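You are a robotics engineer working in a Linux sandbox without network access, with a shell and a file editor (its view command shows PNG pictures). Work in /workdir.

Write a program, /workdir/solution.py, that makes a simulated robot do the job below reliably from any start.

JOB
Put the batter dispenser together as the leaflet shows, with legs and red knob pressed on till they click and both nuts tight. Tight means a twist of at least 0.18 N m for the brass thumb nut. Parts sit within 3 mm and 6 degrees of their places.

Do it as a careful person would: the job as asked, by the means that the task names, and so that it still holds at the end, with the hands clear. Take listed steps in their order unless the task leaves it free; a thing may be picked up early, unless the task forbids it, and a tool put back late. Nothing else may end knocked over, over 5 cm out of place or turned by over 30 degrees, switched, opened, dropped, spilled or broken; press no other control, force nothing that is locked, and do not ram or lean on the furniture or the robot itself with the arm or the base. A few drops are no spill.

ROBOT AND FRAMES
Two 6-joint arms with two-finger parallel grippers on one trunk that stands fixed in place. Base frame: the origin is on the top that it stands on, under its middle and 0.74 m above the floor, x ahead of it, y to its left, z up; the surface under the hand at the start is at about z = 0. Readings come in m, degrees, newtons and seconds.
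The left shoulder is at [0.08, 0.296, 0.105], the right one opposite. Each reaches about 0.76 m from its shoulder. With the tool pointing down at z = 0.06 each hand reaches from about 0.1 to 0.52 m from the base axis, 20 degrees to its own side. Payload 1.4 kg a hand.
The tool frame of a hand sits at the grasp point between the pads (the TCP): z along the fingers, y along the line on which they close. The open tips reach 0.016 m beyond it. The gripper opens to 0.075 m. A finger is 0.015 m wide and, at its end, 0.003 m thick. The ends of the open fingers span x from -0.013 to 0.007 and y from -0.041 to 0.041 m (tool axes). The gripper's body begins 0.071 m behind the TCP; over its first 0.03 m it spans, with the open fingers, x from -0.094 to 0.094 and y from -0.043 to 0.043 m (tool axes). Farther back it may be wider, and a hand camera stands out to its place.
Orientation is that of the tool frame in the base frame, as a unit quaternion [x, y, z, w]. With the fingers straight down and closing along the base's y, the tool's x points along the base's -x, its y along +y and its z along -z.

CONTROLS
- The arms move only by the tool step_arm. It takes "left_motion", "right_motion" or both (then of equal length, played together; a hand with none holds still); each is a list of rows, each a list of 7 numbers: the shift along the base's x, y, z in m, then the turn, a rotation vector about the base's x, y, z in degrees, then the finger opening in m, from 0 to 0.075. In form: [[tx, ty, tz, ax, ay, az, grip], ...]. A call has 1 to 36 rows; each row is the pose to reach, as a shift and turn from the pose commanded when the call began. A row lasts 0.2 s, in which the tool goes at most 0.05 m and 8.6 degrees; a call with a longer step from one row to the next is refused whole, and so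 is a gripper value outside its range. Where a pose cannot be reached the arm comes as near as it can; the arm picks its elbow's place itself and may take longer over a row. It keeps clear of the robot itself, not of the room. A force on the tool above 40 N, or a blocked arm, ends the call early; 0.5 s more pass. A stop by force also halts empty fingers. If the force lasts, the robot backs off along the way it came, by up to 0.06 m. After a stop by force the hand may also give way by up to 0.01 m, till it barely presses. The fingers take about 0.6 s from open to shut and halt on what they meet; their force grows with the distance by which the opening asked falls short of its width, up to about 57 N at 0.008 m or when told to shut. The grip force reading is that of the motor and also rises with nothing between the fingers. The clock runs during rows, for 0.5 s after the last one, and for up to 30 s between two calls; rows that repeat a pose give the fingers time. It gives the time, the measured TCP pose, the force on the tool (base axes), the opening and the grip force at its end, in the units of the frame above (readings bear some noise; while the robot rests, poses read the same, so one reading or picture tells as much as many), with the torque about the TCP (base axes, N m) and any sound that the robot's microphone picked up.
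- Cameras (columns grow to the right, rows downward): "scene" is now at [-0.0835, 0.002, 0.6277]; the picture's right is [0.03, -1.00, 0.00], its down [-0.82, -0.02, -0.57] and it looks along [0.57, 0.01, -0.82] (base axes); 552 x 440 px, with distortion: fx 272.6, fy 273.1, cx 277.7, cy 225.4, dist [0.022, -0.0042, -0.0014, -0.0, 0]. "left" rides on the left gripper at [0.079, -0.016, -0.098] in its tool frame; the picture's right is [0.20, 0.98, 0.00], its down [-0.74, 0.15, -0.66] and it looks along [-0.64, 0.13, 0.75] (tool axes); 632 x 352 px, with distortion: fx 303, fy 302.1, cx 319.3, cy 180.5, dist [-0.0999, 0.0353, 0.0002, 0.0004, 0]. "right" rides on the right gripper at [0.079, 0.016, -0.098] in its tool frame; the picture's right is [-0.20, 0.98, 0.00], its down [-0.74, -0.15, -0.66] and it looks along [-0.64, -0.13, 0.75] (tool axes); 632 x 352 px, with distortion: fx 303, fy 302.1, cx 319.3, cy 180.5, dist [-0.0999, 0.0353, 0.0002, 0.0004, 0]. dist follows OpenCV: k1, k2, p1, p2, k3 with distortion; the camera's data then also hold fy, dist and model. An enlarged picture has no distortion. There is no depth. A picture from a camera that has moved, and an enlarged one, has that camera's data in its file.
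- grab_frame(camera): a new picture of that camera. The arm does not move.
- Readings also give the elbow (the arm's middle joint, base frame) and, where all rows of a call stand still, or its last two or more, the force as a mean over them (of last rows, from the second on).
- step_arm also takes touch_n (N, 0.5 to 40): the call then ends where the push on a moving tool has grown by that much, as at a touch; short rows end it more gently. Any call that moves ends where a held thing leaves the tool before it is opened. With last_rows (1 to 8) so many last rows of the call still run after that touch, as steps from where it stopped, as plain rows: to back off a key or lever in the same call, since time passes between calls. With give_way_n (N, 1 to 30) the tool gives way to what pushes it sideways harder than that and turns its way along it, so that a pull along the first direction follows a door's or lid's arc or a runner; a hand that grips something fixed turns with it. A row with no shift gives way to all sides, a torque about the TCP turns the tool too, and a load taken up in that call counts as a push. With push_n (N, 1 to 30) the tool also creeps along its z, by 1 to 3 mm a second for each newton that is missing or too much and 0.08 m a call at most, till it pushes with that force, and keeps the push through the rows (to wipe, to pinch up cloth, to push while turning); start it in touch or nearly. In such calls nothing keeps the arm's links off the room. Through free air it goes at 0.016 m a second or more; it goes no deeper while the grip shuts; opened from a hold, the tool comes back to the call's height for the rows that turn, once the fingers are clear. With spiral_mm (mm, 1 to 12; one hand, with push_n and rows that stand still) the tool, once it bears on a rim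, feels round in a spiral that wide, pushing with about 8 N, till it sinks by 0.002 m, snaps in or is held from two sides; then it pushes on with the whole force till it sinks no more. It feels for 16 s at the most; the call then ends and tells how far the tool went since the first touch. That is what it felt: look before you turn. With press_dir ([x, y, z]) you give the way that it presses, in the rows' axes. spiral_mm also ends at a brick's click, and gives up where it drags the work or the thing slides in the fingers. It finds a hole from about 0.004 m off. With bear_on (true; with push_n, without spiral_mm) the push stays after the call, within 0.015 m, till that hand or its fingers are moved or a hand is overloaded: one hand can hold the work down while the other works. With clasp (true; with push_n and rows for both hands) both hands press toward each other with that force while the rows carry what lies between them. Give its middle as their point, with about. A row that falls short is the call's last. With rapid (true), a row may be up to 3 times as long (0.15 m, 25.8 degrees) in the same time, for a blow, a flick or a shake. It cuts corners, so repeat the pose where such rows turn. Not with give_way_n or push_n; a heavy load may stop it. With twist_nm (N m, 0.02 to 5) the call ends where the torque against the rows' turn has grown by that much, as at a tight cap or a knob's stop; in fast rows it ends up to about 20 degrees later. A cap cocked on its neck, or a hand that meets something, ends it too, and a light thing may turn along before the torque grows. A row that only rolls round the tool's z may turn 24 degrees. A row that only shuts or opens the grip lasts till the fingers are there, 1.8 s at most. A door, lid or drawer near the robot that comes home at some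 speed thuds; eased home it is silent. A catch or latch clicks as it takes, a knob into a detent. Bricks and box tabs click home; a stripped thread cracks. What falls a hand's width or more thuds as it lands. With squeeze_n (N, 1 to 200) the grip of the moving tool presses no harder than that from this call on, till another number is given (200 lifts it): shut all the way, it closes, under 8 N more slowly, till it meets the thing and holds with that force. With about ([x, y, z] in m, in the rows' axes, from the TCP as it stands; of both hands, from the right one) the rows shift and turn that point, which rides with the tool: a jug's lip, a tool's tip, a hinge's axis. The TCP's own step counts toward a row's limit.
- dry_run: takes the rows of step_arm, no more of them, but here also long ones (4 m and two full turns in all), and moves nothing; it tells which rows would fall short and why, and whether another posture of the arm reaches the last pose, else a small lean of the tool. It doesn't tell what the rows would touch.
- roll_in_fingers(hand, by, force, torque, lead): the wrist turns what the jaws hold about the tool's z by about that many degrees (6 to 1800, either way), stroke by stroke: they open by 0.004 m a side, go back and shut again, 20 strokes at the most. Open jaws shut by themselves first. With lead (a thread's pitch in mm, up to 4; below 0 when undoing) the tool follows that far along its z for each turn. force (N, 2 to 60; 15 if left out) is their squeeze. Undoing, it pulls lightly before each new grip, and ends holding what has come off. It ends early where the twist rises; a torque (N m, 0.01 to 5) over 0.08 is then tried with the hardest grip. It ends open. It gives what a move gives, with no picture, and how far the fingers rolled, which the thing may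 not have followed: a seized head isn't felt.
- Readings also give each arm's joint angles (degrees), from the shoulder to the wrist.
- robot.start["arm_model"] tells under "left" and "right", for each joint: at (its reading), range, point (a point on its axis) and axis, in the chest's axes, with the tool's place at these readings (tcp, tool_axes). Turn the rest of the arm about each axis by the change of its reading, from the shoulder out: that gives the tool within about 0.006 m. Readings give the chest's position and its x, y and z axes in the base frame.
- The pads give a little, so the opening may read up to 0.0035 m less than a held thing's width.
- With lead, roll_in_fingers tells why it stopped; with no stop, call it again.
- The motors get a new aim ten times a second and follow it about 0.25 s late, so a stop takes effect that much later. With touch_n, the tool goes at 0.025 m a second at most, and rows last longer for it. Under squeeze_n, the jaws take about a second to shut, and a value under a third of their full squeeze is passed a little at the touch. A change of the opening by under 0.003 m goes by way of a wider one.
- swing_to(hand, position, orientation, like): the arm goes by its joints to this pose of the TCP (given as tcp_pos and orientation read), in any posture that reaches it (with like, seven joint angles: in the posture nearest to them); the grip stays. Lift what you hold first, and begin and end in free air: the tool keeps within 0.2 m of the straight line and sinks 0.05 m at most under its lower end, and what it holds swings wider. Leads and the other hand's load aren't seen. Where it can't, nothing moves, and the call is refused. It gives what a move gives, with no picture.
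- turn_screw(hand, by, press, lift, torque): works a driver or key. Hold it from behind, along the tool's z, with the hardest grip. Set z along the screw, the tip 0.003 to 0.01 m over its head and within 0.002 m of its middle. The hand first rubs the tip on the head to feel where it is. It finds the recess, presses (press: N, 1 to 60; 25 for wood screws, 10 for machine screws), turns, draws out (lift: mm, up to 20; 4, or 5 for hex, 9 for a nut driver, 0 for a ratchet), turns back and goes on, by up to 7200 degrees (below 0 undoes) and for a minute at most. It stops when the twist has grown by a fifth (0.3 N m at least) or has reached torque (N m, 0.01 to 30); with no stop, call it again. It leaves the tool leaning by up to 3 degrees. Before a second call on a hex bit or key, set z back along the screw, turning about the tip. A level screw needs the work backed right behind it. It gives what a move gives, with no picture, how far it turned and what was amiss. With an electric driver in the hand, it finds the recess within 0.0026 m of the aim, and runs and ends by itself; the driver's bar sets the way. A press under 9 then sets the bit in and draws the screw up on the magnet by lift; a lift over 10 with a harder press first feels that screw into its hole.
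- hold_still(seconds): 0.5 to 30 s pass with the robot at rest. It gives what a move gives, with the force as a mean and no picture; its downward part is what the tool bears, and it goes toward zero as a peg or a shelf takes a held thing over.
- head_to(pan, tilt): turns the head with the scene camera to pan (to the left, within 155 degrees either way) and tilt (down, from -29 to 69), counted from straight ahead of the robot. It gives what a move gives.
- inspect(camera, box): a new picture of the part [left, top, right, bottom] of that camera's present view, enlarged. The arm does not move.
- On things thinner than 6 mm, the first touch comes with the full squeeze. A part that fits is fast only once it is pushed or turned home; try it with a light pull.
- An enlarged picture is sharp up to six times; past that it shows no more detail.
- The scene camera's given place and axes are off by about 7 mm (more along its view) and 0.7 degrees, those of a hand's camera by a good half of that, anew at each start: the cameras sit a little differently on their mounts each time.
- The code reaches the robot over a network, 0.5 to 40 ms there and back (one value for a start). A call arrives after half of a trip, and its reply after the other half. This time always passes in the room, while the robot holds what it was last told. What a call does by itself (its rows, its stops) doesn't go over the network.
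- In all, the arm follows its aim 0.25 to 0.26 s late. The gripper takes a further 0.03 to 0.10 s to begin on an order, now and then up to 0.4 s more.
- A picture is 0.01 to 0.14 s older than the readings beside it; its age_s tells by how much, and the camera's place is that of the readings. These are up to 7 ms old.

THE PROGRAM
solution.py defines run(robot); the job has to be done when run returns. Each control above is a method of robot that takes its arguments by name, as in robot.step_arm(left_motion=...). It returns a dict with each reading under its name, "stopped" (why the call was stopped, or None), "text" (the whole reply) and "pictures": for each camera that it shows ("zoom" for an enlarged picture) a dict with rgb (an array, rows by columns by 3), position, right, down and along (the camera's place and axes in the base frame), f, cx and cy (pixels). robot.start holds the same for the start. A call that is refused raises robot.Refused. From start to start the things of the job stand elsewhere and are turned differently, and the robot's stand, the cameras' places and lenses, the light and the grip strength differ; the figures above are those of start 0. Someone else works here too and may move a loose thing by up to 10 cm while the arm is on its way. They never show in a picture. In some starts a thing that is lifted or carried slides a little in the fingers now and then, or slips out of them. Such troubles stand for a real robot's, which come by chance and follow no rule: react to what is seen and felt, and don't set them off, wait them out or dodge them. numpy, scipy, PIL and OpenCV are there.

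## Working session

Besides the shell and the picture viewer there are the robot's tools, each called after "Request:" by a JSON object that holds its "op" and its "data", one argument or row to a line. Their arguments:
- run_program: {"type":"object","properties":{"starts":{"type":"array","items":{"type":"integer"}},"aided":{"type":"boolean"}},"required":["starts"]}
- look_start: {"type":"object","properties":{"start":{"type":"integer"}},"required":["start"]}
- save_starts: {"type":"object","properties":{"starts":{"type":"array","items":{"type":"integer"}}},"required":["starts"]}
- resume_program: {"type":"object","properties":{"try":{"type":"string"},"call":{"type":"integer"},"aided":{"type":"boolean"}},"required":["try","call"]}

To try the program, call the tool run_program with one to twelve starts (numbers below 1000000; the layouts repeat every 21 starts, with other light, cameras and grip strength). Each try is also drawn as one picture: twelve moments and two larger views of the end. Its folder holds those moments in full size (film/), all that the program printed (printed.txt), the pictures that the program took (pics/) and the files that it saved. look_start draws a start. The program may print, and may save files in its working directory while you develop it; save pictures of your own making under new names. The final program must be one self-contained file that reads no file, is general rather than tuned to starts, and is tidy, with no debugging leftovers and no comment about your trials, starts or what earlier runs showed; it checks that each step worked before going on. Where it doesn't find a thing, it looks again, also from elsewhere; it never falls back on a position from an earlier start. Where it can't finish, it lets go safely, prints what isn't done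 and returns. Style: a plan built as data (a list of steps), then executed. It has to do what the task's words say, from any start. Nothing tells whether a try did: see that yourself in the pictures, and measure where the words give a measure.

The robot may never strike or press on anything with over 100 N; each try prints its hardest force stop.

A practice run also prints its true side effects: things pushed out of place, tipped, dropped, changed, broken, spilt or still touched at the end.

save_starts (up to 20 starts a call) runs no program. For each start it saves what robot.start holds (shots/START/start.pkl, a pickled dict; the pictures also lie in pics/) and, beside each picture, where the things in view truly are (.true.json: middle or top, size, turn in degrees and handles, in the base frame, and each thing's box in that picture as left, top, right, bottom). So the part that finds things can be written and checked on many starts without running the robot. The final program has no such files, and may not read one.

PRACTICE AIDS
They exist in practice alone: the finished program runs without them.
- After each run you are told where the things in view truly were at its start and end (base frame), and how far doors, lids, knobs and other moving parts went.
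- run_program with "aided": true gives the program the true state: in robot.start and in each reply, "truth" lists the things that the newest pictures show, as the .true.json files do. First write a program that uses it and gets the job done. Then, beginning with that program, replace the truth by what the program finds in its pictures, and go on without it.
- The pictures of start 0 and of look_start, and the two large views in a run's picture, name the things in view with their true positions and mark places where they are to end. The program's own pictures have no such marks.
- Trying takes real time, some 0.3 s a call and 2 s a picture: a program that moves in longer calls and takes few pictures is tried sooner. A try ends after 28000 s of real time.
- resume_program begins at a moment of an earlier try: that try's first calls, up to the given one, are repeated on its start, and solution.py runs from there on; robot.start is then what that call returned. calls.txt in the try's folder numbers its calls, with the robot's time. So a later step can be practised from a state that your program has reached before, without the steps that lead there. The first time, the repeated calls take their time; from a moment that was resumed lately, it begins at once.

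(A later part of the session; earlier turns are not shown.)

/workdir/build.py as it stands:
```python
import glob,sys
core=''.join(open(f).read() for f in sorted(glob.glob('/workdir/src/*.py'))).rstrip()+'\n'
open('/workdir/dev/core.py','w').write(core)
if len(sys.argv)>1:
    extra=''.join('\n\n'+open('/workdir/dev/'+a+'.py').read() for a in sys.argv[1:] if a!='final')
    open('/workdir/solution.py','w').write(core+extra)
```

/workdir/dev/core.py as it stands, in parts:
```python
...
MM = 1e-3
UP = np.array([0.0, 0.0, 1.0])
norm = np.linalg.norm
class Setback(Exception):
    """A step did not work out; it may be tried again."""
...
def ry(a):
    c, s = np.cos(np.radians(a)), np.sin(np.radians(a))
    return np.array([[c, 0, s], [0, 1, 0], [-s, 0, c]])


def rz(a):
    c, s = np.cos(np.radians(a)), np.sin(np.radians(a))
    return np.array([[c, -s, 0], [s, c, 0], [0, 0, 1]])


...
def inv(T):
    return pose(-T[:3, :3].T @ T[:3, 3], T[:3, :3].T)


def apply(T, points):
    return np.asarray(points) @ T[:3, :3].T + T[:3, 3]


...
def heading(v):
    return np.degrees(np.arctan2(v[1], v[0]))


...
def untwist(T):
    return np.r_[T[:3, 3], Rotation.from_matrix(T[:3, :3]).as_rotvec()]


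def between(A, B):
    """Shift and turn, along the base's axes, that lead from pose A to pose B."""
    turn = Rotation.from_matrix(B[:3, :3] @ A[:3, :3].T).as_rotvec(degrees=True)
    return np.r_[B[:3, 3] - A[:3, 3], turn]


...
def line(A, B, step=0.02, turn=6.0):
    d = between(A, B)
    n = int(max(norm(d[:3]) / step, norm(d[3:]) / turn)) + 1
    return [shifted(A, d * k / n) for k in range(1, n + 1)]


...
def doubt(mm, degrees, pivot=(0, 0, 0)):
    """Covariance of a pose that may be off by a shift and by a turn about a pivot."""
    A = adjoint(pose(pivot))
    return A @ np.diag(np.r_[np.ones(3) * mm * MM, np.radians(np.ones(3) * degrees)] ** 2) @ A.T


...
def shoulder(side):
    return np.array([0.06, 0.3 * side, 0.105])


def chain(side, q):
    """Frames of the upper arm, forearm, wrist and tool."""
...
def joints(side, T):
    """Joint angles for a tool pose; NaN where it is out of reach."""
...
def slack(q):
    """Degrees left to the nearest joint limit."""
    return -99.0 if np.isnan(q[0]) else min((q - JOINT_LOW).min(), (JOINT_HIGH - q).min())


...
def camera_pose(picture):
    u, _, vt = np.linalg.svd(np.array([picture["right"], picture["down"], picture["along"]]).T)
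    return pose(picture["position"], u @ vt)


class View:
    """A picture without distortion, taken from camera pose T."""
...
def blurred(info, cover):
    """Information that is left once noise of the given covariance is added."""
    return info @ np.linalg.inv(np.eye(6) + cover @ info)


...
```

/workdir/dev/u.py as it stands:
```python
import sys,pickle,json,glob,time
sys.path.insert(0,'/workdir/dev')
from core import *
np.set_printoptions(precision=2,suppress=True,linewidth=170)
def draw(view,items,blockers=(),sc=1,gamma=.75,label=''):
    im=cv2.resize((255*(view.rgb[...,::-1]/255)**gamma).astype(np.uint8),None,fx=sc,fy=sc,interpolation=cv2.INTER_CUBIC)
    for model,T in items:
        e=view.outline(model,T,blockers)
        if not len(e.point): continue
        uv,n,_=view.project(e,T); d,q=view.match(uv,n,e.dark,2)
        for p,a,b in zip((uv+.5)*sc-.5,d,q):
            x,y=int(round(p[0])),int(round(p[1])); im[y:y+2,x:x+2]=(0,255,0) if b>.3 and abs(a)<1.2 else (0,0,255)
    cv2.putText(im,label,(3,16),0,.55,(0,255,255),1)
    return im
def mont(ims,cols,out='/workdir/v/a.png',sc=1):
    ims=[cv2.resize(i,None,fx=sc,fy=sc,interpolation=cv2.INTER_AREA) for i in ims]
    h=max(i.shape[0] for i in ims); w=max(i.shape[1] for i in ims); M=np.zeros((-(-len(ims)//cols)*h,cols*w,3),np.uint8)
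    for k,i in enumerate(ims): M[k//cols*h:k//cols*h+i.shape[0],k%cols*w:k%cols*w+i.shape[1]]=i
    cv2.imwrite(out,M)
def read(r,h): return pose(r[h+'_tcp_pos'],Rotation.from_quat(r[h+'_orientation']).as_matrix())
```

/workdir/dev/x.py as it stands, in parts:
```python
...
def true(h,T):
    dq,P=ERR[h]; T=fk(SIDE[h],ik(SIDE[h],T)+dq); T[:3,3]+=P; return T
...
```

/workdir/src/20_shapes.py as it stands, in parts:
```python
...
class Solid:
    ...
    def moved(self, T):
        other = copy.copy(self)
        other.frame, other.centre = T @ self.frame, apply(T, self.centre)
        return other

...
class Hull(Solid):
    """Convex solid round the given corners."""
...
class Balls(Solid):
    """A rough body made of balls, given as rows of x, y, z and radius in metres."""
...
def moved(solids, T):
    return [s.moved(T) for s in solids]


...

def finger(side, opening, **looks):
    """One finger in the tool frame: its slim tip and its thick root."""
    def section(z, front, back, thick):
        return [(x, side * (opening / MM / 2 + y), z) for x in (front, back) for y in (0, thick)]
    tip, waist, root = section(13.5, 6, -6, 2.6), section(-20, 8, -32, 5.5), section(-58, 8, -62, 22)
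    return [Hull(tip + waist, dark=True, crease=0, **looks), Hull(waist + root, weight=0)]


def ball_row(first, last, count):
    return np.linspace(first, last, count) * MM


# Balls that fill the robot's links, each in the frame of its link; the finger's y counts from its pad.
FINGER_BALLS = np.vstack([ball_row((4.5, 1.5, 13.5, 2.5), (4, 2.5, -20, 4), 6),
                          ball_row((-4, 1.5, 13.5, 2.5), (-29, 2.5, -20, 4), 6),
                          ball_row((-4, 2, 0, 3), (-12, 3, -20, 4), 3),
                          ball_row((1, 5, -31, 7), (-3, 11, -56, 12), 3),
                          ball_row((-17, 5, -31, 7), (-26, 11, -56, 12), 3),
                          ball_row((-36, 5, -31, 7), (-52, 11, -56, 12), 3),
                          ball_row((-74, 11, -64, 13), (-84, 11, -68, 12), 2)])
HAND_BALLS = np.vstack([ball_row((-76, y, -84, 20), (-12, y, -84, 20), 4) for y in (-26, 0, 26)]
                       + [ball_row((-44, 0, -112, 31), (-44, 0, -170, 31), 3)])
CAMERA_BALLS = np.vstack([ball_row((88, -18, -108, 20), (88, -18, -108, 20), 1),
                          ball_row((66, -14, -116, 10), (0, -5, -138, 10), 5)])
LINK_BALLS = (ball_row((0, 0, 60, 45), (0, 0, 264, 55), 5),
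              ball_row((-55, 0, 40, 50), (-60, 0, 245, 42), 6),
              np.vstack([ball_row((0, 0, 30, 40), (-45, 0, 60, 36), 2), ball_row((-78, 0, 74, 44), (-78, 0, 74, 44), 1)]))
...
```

```bash
cd /workdir && python3 - <<'E'
import json,pickle,glob
import numpy as np
for s in range(20):
    if s==13: continue
    T={}
    for c in ('scene','left','right'):
        for t in json.load(open(f'shots/{s}/pics/000_{c}.true.json'))['things']:
            T[(t['name'],tuple(t['centre']))]=t
    st=pickle.load(open(f'shots/{s}/start.pkl','rb'))
    sh={'dispenser base':'B','drip cup':'cup','carrier ring':'ring','guide bar':'bar','brass thumb nut':'nut','red plunger knob':'knob','drying block':'blk','funnel rest':'rest','dispenser leaflet':'leaf'}
    print(s,' '.join(f"{sh[n]}({c[0]*100:.0f},{c[1]*100:.0f}"+(f",{t['yaw']:.0f})" if sh[n] in('B','ring','bar','blk','rest','leaf') else ')') for (n,c),t in T.items() if n in sh), st['head pan, tilt'])
print(st.keys()); print({k:(v if k!='rgb' else 0) for k,v in st['pictures']['left'].items()})
E
cat runs/007_start16/calls.txt | head -8 | cut -c1-250
```

```text
0 B(26,-3,-108) cup(28,39) ring(26,24,-72) bar(35,-34,-79) nut(9,-14) nut(27,-26) knob(43,-9) blk(42,23,-81) rest(55,-23,-117) leaf(61,34,-93) [1.5, 55.2]
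1 B(43,5,-91) cup(33,50) ring(26,30,-78) bar(19,8,112) nut(23,-6) nut(28,-4) rest(52,-20,-108) blk(45,32,-103) leaf(62,37,-91) [8.8, 57.7]
2 B(35,24,86) cup(17,23) ring(15,49,59) bar(15,4,26) nut(27,-21) nut(22,-9) knob(29,10) blk(38,51,-114) rest(38,-1,-90) leaf(57,55,-88) [22.6, 59.8]
3 B(42,-23,-166) cup(35,19) ring(20,-3,-104) bar(18,-27,44) nut(16,-50) knob(28,-65) rest(45,-44,-103) blk(44,4,-95) leaf(63,14,-90) [-16.4, 60.8]
4 B(26,16,83) cup(40,56) ring(26,41,125) bar(49,8,-1) nut(34,-36) nut(36,-21) knob(29,-21) rest(52,-15,-85) blk(45,26,-93) leaf(63,46,-89) [9.4, 59.6]
5 B(18,9,176) cup(30,47) ring(23,31,-48) bar(41,12,68) nut(43,-23) nut(27,-8) knob(13,-15) rest(55,-9,-88) blk(45,36,-96) leaf(62,42,-90) [7.6, 57.0]
6 B(40,8,-97) cup(33,52) ring(22,34,-84) bar(9,-15,-51) nut(18,6) nut(16,-4) knob(29,-25) blk(41,30,-112) rest(48,-10,-86) leaf(60,46,-87) [9.6, 59.5]
7 B(52,8,-90) ring(21,37,93) bar(23,21,-169) nut(31,-6) nut(14,10) knob(32,12) blk(38,28,-92) rest(40,-18,-81) leaf(55,45,-85) [9.4, 57.2]
8 B(33,14,-100) cup(38,54) ring(16,46,64) bar(12,-9,60) nut(32,-20) nut(25,-8) knob(11,14) rest(43,-10,-79) blk(40,37,-88) leaf(55,44,-92) [19.5, 61.7]
9 B(20,-2,95) cup(23,40) ring(22,23,68) bar(33,-25,-74) nut(35,-8) knob(33,3) blk(46,22,-82) rest(58,-24,-117) leaf(62,29,-88) [2.7, 50.3]
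10 B(41,0,-98) cup(31,42) ring(19,15,159) bar(17,-16,13) nut(24,-36) nut(35,-13) knob(27,-1) rest(45,-25,-105) blk(42,26,-89) leaf(58,35,-88) [-2.2, 58.4]
11 B(37,0,4) cup(29,37) ring(22,18,8) bar(43,-22,-98) nut(23,-23) knob(32,-28) blk(46,26,-96) rest(56,-23,-87) leaf(62,34,-91) [-3.1, 52.6]
12 B(21,5,-52) cup(26,51) ring(23,30,25) bar(44,1,27) nut(38,-8) nut(46,-18) knob(13,-14) blk(38,30,-83) rest(30,-21,-84) leaf(56,40,-92) [7.5, 51.9]
14 B(27,11,-1) ring(30,32,-18) bar(29,-18,-44) nut(14,-12) nut(37,-3) knob(47,7) rest(46,-17,-89) blk(46,33,-79) leaf(63,38,-90) [14.3, 51.5]
15 B(38,-11,125) cup(21,35) ring(25,16,102) bar(28,-36,172) nut(20,-27) knob(55,-18) blk(44,21,-116) rest(52,-38,-120) leaf(63,20,-90) [-4.3, 51.9]
16 B(27,7,4) cup(34,54) ring(25,30,-60) bar(36,-8,167) nut(26,-16) nut(28,-41) knob(50,-1) blk(43,29,-88) rest(42,-20,-80) leaf(58,35,-90) [7.2, 48.9]
17 B(28,-15,154) cup(36,11) ring(18,9,-23) bar(32,-39,-11) nut(26,-50) knob(27,-66) rest(50,-44,-66) blk(44,11,-90) leaf(60,5,-92) [-11.4, 64.9]
18 B(42,14,-97) cup(28,20) ring(27,36,0) bar(17,11,131) nut(15,-1) nut(61,4) knob(28,-5) rest(44,-12,-79) blk(43,43,-110) leaf(63,44,-90) [5.6, 61.5]
19 B(39,14,177) cup(23,37) ring(14,14,90) bar(55,13,73) nut(5,-12) nut(19,-13) knob(12,-15) rest(44,-15,-64) blk(41,40,-80) leaf(62,45,-92) [7.9, 58.8]
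dict_keys(['stopped', 'text', 'time_s', 'left_tcp_pos', 'left_orientation', 'left_wrist_force', 'left_ft_torque', 'left_gripper_width', 'left_grasp_force', 'left_joint angles', 'left_elbow', 'right_tcp_pos', 'right_orientation', 'right_wrist_force', 'right_ft_torque', 'right_gripper_width', 'right_grasp_force', 'right_joint angles', 'right_elbow', 'chest position', 'chest axes', 'head pan, tilt', 'pictures', 'arm_model'])
{'position': array([0.1348, 0.4977, 0.2161]), 'right': array([-2.027e-01,  9.793e-01,  6.000e-04]), 'down': array([0.7395, 0.1527, 0.6557]), 'along': array([ 0.6419,  0.1334, -0.7551]), 'f': 303.0, 'cx': 319.3, 'cy': 180.5, 'fy': 302.1, 'dist': array([-0.0999,  0.0353,  0.0002,  0.0004,  0.    ]), 'model': 'radial', 'age_s': 0.098, 'rgb': 0}
1 1.3 s swing_to
2 2.7 s swing_to
3 3.6 s step_arm
4 4.6 s hold_still
5 4.6 s inspect
6 5.9 s step_arm
7 7.0 s hold_still
8 7.0 s inspect
```

```bash
cd /workdir && python3 - <<'E'
import re
s=open('src/20_shapes.py').read()
a=s.index('def finger(side'); b=s.index('def ball_row')
s=s[:a]+'''def fingers(opening):
    """Both fingers in the tool frame, each a slim tip on a thick root."""
    solids = []
    for side in (1, -1):
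        tip, waist, root = ([(x, side * (opening / MM / 2 + y), z) for x, y, z in section] for section in (
            ((6.3, 0, 14.3), (-4.4, 0, 14.2), (6.8, 2.7, 15.2), (-3, 2.7, 14.2)),
            ((6.5, 0, -12.8), (-27.3, 0, -12.8), (6.8, 7.7, -12.8), (-20, 6, -12.8)),
            ((6.9, 0, -58), (-65.6, 0, -58), (6.8, 26.6, -58), (-50, 20, -58))))
        solids += [Hull(tip + waist, dark=True, crease=0), Hull(waist + root, dark=True, crease=0)]
    return solids


'''+s[b:]
a=s.index('FINGER_BALLS = '); b=s.index('HAND_BALLS = ')
s=s[:a]+'''FINGER_BALLS = np.vstack([ball_row((5, 1.6, 13.8, 1.8), (3, 3.8, -13, 4), 6),
                          ball_row((-3, 1.6, 13.4, 1.8), (-23, 3.3, -13, 3.5), 7),
                          ball_row((-4, 2.5, 2, 2.5), (-10, 3.5, -13, 3.5), 3),
                          ball_row((1, 6, -22, 6.5), (-5, 13, -54, 13), 4),
                          ball_row((-14, 5.5, -22, 5.5), (-29, 12, -54, 12), 4),
                          ball_row((-29, 5, -22, 5), (-54, 11, -54, 11), 4),
                          ball_row((-72, 11, -64, 13), (-84, 11, -68, 12), 2)])
'''+s[b:]
open('src/20_shapes.py','w').write(s)
E
cat > src/40_robot.py <<'E'
# ---------------------------------------------------------------- the robot

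OPEN = 0.075
ROW_SHIFT, ROW_TURN, ROWS_PER_CALL = 0.04, 8.0, 36


class Camera:
    """Takes enlarged pictures round a point."""

    def __init__(self, rig, name):
        self.rig, self.name = rig, name
        self.lens = rig.state["pictures"][name]
        self.size = np.array(self.lens["rgb"].shape[1::-1])

    def spot(self, point):
        """Pixel of a point in the full picture, and its depth."""
        c = apply(inv(self.pose()), point)
        depth = max(c[2], 0.01)
        ray = c[:2] / depth
        squared = min(ray @ ray, 1.5)
        k1, k2 = self.lens.get("dist", (0, 0))[:2]
        centre = np.array([self.lens["cx"], self.lens["cy"]])
        return centre + ray * (1 + k1 * squared + k2 * squared ** 2) * self.lens["f"], depth

    def look(self, point, width):
        """A view that is at least `width` wide and high at the point."""
        uv, depth = self.spot(point)
        half = self.size / 2 * np.clip(width * self.lens["f"] / depth / self.size.min(), 1 / 6, 1)
        uv = np.clip(uv, half, self.size - half)
        frame = [int(round(v)) for v in np.r_[uv - half, uv + half]]
        picture = self.rig.call("inspect", camera=self.name, box=frame)["pictures"]["zoom"]
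        self.note(camera_pose(picture))
        return View(picture, self.pose())


class Head(Camera):
    """The scene camera; `error` leads from its given pose to its true one."""

    def __init__(self, rig):
        super().__init__(rig, "scene")
        self.given, self.error = camera_pose(self.lens), pose()

    def pose(self):
        return self.given @ self.error

    def note(self, given):
        self.given = given

    def turn(self, pan, tilt=56):
        self.rig.call("head_to", pan=float(pan), tilt=float(tilt))
        return self.look(apply(self.given, UP), 9)


class Arm(Camera):
    """An arm with its hand camera. Its true pose is that of the read joint angles plus constant
    offsets, shifted as a whole; `error` holds these nine numbers."""

    def __init__(self, rig, name, side):
        super().__init__(rig, name)
        self.side, self.error = side, np.zeros(9)
        self.read = self.aim = self.reading()
        self.given_mount = self.mount = inv(self.read) @ camera_pose(self.lens)
        self.opening, self.held, self.grip = OPEN, None, None
        self.records = []

    def value(self, name):
        return self.rig.state[f"{self.name}_{name}"]

    def reading(self):
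        return pose(self.value("tcp_pos"), Rotation.from_quat(self.value("orientation")).as_matrix())

    def note(self, given):
        self.read = given @ inv(self.given_mount)

    def q(self):
        return joints(self.side, self.read)

    def frames(self, q, error=None):
        error = self.error if error is None else error
        return [pose(error[6:]) @ T for T in chain(self.side, q + error[:6])]

    def tool(self):
        return self.frames(self.q())[3]

    def pose(self):
        return self.tool() @ self.mount

    def solve(self, T):
        """Joint readings that bring the tool truly to pose T."""
        return joints(self.side, pose(-self.error[6:]) @ T) - self.error[:6]

    def balls(self, q, opening):
        """Balls that fill the arm's links, and balls that fill the hand."""
        *links, tool = self.frames(q)
        finger = FINGER_BALLS + [0, opening / 2, 0, 0]
        hand = np.vstack([finger, finger * [1, -1, 1, 1], HAND_BALLS, CAMERA_BALLS * [1, self.side, 1, 1]])
        placed = [np.c_[apply(T, b[:, :3]), b[:, 3]] for T, b in zip(links + [tool], LINK_BALLS + (hand,))]
        return np.vstack(placed[:3]), placed[3]

    def blockers(self, camera):
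        """What of this arm may hide things from a camera."""
        links, hand = self.balls(self.q(), self.opening)
        body = hand[2 * len(FINGER_BALLS):]
        rough = [Balls(links[:len(LINK_BALLS[0])])] if camera is self else [Balls(links), Balls(body)]
        return rough + moved(fingers(self.value("gripper_width")), self.tool())

    def learn(self, sight, T):
        """Refits the error to all sights so far; this one is of something known to stand at T."""
        self.records.append((self.q(), inv(self.pose()) @ sight.T, T, sight.info))
        spread = np.r_[2, 2, 2, 4, 4, 4, 0.015, 0.015, 0.015]

        def misfit(error):
            return np.array([untwist(inv(T) @ self.frames(q, error)[3] @ self.mount @ seen)
                             for q, seen, T, _ in self.records])

        weights = np.array([blurred(info, doubt(0.5, 0.15)) for *_, info in self.records])
        for _ in range(3):
            off = misfit(self.error)
            J = np.dstack([(misfit(self.error + d) - off) * 1e3 for d in np.diag(spread * 1e-3)])
            w = weights / (1 + np.einsum("ni,nij,nj->n", off, weights, off) / 30)[:, None, None] ** 0.5
            normal = np.einsum("nia,nij,njb->ab", J, w, J) + np.eye(9)
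            pull = np.einsum("nia,nij,nj->a", J, w, off) + self.error / spread
            self.error = self.error - np.linalg.solve(normal, pull) * spread

    def send(self, poses, openings=None, **options):
        """Plays poses, given as the arm reads them, as rows; returns why it stopped, or None."""
        openings = [self.opening] * len(poses) if openings is None else openings
        for first in range(0, len(poses), ROWS_PER_CALL):
            part = list(zip(poses, openings))[first:first + ROWS_PER_CALL]
            rows = [[*map(float, between(self.aim, T)), float(opening)] for T, opening in part]
            reply = self.rig.call("step_arm", **{self.name + "_motion": rows}, **options)
            self.read, (self.aim, self.opening) = self.reading(), part[-1]
            short = [key for key in reply if key.startswith(self.name + " hand")]
            if reply["stopped"] or short:
                self.aim = self.read
                return reply["stopped"] or short[0]
        return None

    def follow(self, qs, speed=1.0, **options):
        """Goes through joint readings that lie close together, easing in and out."""
        qs = np.array([joints(self.side, self.aim), *qs])
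        if np.isnan(qs).any():
            raise Setback(f"the {self.name} arm can't reach there")
        poses = [chain(self.side, q)[3] for q in qs]
        steps = np.array([between(A, B) for A, B in zip(poses, poses[1:])])
        lengths = np.max([norm(steps[:, :3], axis=1) / ROW_SHIFT, norm(steps[:, 3:], axis=1) / ROW_TURN,
                          abs(np.diff(qs, axis=0)).max(1) / 12], axis=0)
        way = np.r_[0, np.cumsum(lengths + 1e-9)]
        count = int(way[-1] / speed) + 3
        pace = np.minimum(np.minimum(np.arange(1, count + 1), np.arange(count, 0, -1)) / 2.5, 1)
        marks = np.cumsum(pace) / pace.sum() * way[-1]
        rows = np.array([np.interp(marks, way, column) for column in qs.T]).T
        return self.send([chain(self.side, q)[3] for q in rows], **options)

    def glide(self, T, speed=0.4, **options):
        """Moves the tool along a straight line to its true pose T."""
        start = self.frames(joints(self.side, self.aim))[3]
        return self.follow([self.solve(P) for P in line(start, T, 0.01, 3)], speed, **options)

    def jaws(self, opening, **options):
        self.send([self.aim] * 2, [opening] * 2, **options)

    def rest(self, seconds=0.5):
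        self.rig.call("hold_still", seconds=seconds)
        self.read = self.reading()


class Rig:
    """The robot and its latest readings."""

    def __init__(self, robot):
        self.robot, self.state = robot, dict(robot.start)
        self.head = Head(self)
        self.arms = [Arm(self, "left", 1), Arm(self, "right", -1)]

    def call(self, control, **arguments):
        reply = getattr(self.robot, control)(**arguments)
        self.state.update(reply)
        return reply

    def other(self, arm):
        return self.arms[arm is self.arms[0]]


E
python3 build.py && cat > solution.py <<'E'
import sys; sys.path.insert(0,'/workdir/dev')
from core import *
import pickle
np.set_printoptions(precision=2,suppress=True,linewidth=170)
def climb(arm,top=0.235):
    T=arm.tool(); qs=[]; tilt=0
    for z in np.arange(T[2,3],top,0.008):
        az=heading(T[:3,3]-shoulder(arm.side))
        while True:
            P=pose([T[0,3],T[1,3],z],rz(az)@ry(-tilt)@rz(-az)@T[:3,:3])
            if slack(arm.solve(P))>min(2,slack(arm.q())-.1): break
            tilt+=.5
        qs.append(arm.solve(P))
    return arm.follow(qs,.5)
def jmove(arm,q):
    q0=arm.q(); return arm.follow(np.linspace(q0,q,60)[1:])
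def run(robot):
    rig=Rig(robot); log=[]
    for a in rig.arms: print(climb(a))
    def keep(tag,v): log.append(dict(tag=tag,pic=dict(rgb=v.rgb,f=v.f,cx=v.centre[0],cy=v.centre[1]),T=v.T,truth=rig.state.get('truth'),qs=[a.q() for a in rig.arms]))
    for k,park in enumerate(([100,-30,115,45,0,0],[30,-45,120,45,0,0])):
        for a in rig.arms:
            q=np.array(park,float); 
            if k==0: jmove(a,np.r_[a.q()[0],q[1:]])
            q[0]*=a.side; r=jmove(a,q)
            if r: print(r)
        keep(f'full{k}',rig.head.turn(0))
        for x in (.2,.47):
            for y in (.5,.17,-.17,-.5):
                if k==0 or abs(y)>.3: keep(f'tile{k}',rig.head.look([x,y,0],.34))
    pickle.dump(log,open('log.pkl','wb'))
E
```

```text
(no output)
```

Request:
{"op": "run_program", "data": {
  "starts": [16,17],
  "aided": true
}}

```text
start 16: the program ran to its end; ended at 24 s after 24 calls; force stops 0; side effects: none; picture: runs/010_start16/film.png
truly, at the start (base frame, m): dispenser base middle [0.272, 0.068, 0.012], turned 4.0 degrees; drip cup middle [0.344, 0.543, 0.018], turned -35.0 degrees; carrier ring middle [0.246, 0.305, 0.014], turned -60.0 degrees; batter funnel middle [0.421, -0.244, 0.07], turned -90.0 degrees; valve plunger middle [0.433, 0.221, 0.078], turned -88.0 degrees; guide bar middle [0.361, -0.078, 0.005], turned 167.0 degrees; dispenser leg middle [0.428, 0.365, 0.075], turned -88.0 degrees; dispenser leg middle [0.43, 0.317, 0.075], turned -88.0 degrees; dispenser leg middle [0.431, 0.269, 0.075], turned -88.0 degrees; brass thumb nut middle [0.26, -0.158, 0.007], turned -146.0 degrees; brass thumb nut middle [0.281, -0.413, 0.007], turned 140.0 degrees; red plunger knob middle [0.501, -0.012, 0.013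], turned 92.0 degrees; drying block middle [0.431, 0.293, 0.011], turned -88.0 degrees; funnel rest middle [0.421, -0.199, 0.038], turned -80.0 degrees; dispenser leaflet middle [0.579, 0.35, 0.133], turned -90.0 degrees
truly, at the end (base frame, m): dispenser base middle [0.272, 0.068, 0.012], turned 4.0 degrees; drip cup middle [0.344, 0.543, 0.018], turned -35.0 degrees; carrier ring middle [0.246, 0.305, 0.014], turned -60.0 degrees; batter funnel middle [0.421, -0.244, 0.07], turned -90.0 degrees; valve plunger middle [0.433, 0.221, 0.078], turned -88.0 degrees; guide bar middle [0.361, -0.078, 0.005], turned 167.0 degrees; dispenser leg middle [0.428, 0.365, 0.075], turned -88.0 degrees; dispenser leg middle [0.43, 0.317, 0.075], turned -88.0 degrees; dispenser leg middle [0.431, 0.269, 0.075], turned -88.0 degrees; brass thumb nut middle [0.26, -0.158, 0.007], turned -146.0 degrees; brass thumb nut middle [0.281, -0.413, 0.007], turned 140.0 degrees; red plunger knob middle [0.501, -0.012, 0.013], turned 92.0 degrees; funnel rest middle [0.421, -0.199, 0.038], turned -80.0 degrees; drying block middle [0.431, 0.293, 0.011], turned -88.0 degrees; dispenser leaflet middle [0.579, 0.35, 0.133], turned -90.0 degrees
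None
None

start 17: the program ran to its end; ended at 24 s after 24 calls; force stops 0; side effects: none; picture: runs/010_start17/film.png
truly, at the start (base frame, m): dispenser base middle [0.282, -0.149, 0.012], turned 154.0 degrees; drip cup middle [0.362, 0.112, 0.018], turned 13.0 degrees; carrier ring middle [0.185, 0.087, 0.014], turned -23.0 degrees; batter funnel middle [0.515, -0.481, 0.07], turned -76.0 degrees; valve plunger middle [0.442, 0.037, 0.078], turned -90.0 degrees; guide bar middle [0.325, -0.391, 0.005], turned -11.0 degrees; dispenser leg middle [0.443, 0.181, 0.075], turned -90.0 degrees; dispenser leg middle [0.442, 0.133, 0.075], turned -90.0 degrees; dispenser leg middle [0.442, 0.085, 0.075], turned -90.0 degrees; brass thumb nut middle [0.26, -0.495, 0.007], turned 68.0 degrees; red plunger knob middle [0.271, -0.655, 0.013], turned 80.0 degrees; funnel rest middle [0.504, -0.438, 0.038], turned -66.0 degrees; drying block middle [0.442, 0.109, 0.011], turned -90.0 degrees; dispenser leaflet middle [0.605, 0.046, 0.133], turned -92.0 degrees
truly, at the end (base frame, m): dispenser base middle [0.282, -0.149, 0.012], turned 154.0 degrees; drip cup middle [0.362, 0.112, 0.018], turned 13.0 degrees; carrier ring middle [0.185, 0.087, 0.014], turned -23.0 degrees; batter funnel middle [0.515, -0.481, 0.07], turned -76.0 degrees; valve plunger middle [0.442, 0.037, 0.078], turned -90.0 degrees; guide bar middle [0.325, -0.391, 0.005], turned -11.0 degrees; dispenser leg middle [0.443, 0.181, 0.075], turned -90.0 degrees; dispenser leg middle [0.442, 0.133, 0.075], turned -90.0 degrees; dispenser leg middle [0.442, 0.085, 0.075], turned -90.0 degrees; brass thumb nut middle [0.197, -0.42, 0.007], turned 112.0 degrees; brass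 thumb nut middle [0.26, -0.495, 0.007], turned 68.0 degrees; red plunger knob middle [0.271, -0.655, 0.013], turned 80.0 degrees; funnel rest middle [0.504, -0.438, 0.038], turned -66.0 degrees; drying block middle [0.442, 0.109, 0.011], turned -90.0 degrees
None
None
```

```bash
cd /workdir/dev && cat > t1.py <<'E'
from u import *
L=pickle.load(open('/workdir/runs/010_start17/log.pkl','rb'))
mont([l['pic']['rgb'][...,::-1] for l in L if l['tag']!='tile1'][:12],4,sc=.85)
print([l['pic']['f'] for l in L])
E
python3 t1.py
```

```text
[216.5, 889.3, 882.3, 882.3, 889.3, 1091.1, 1084.7, 1074.3, 1084.3, 216.5, 889.3, 889.3, 1091.1, 1084.3]
```

View /workdir/v/a.png

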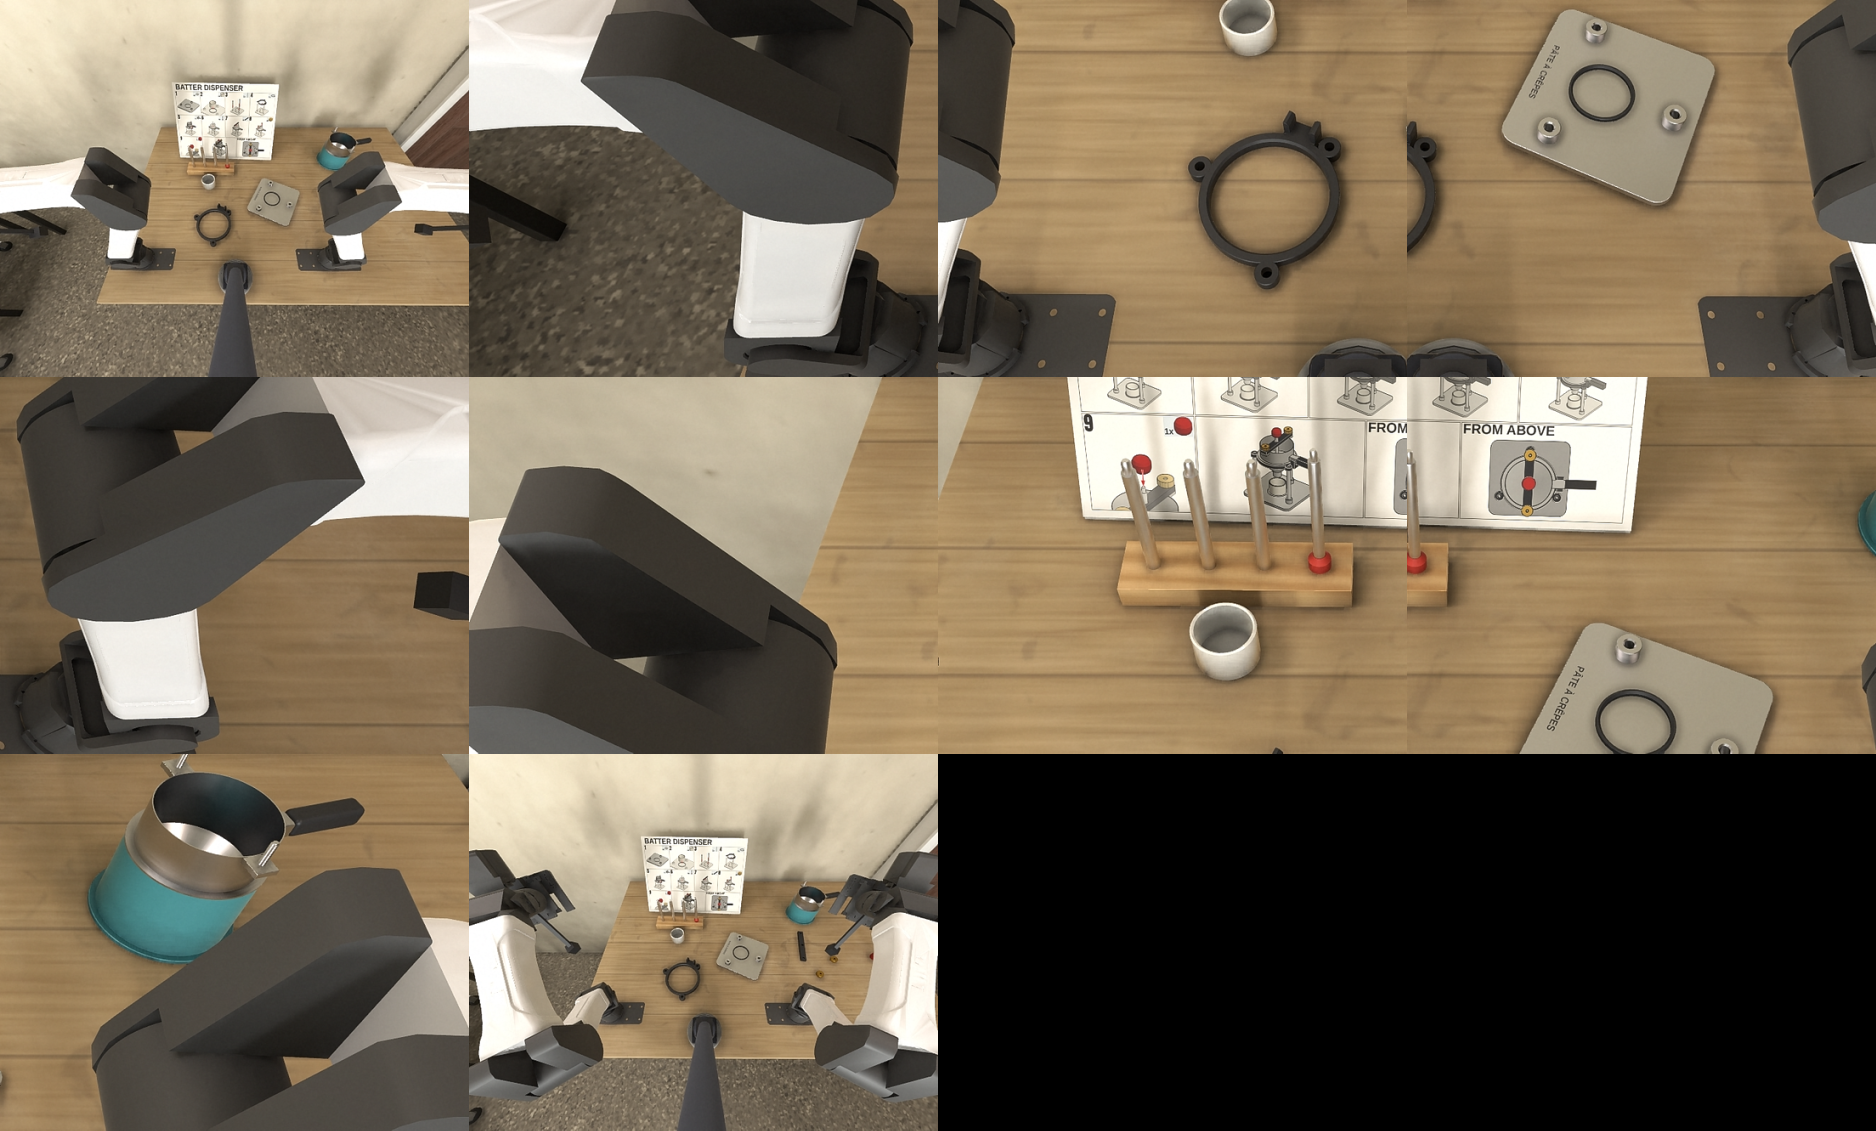

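```bash
cd /workdir && python3 - <<'E'
s=open('solution.py').read()
a=s.index('    for k,park'); 
s=s[:a]+'''    for a in rig.arms:
        r=jmove(a,np.array([25*a.side,-55,85,45,0,0.]))
        if r: print(r)
    keep('full',rig.head.turn(0))
    for y in (.5,.17,-.17,-.5):
        if abs(y)>.3 or y>0: keep('turn',rig.head.turn(30*np.sign(y)*(abs(y)>.3)))
        for x in (.18,.47):
            keep('tile',rig.head.look([x,y,0],.40))
    pickle.dump(log,open('log.pkl','wb'))
'''
s=s.replace("print(climb(a))","climb(a)")
open('solution.py','w').write(s)
E
```

```text
(no output)
```

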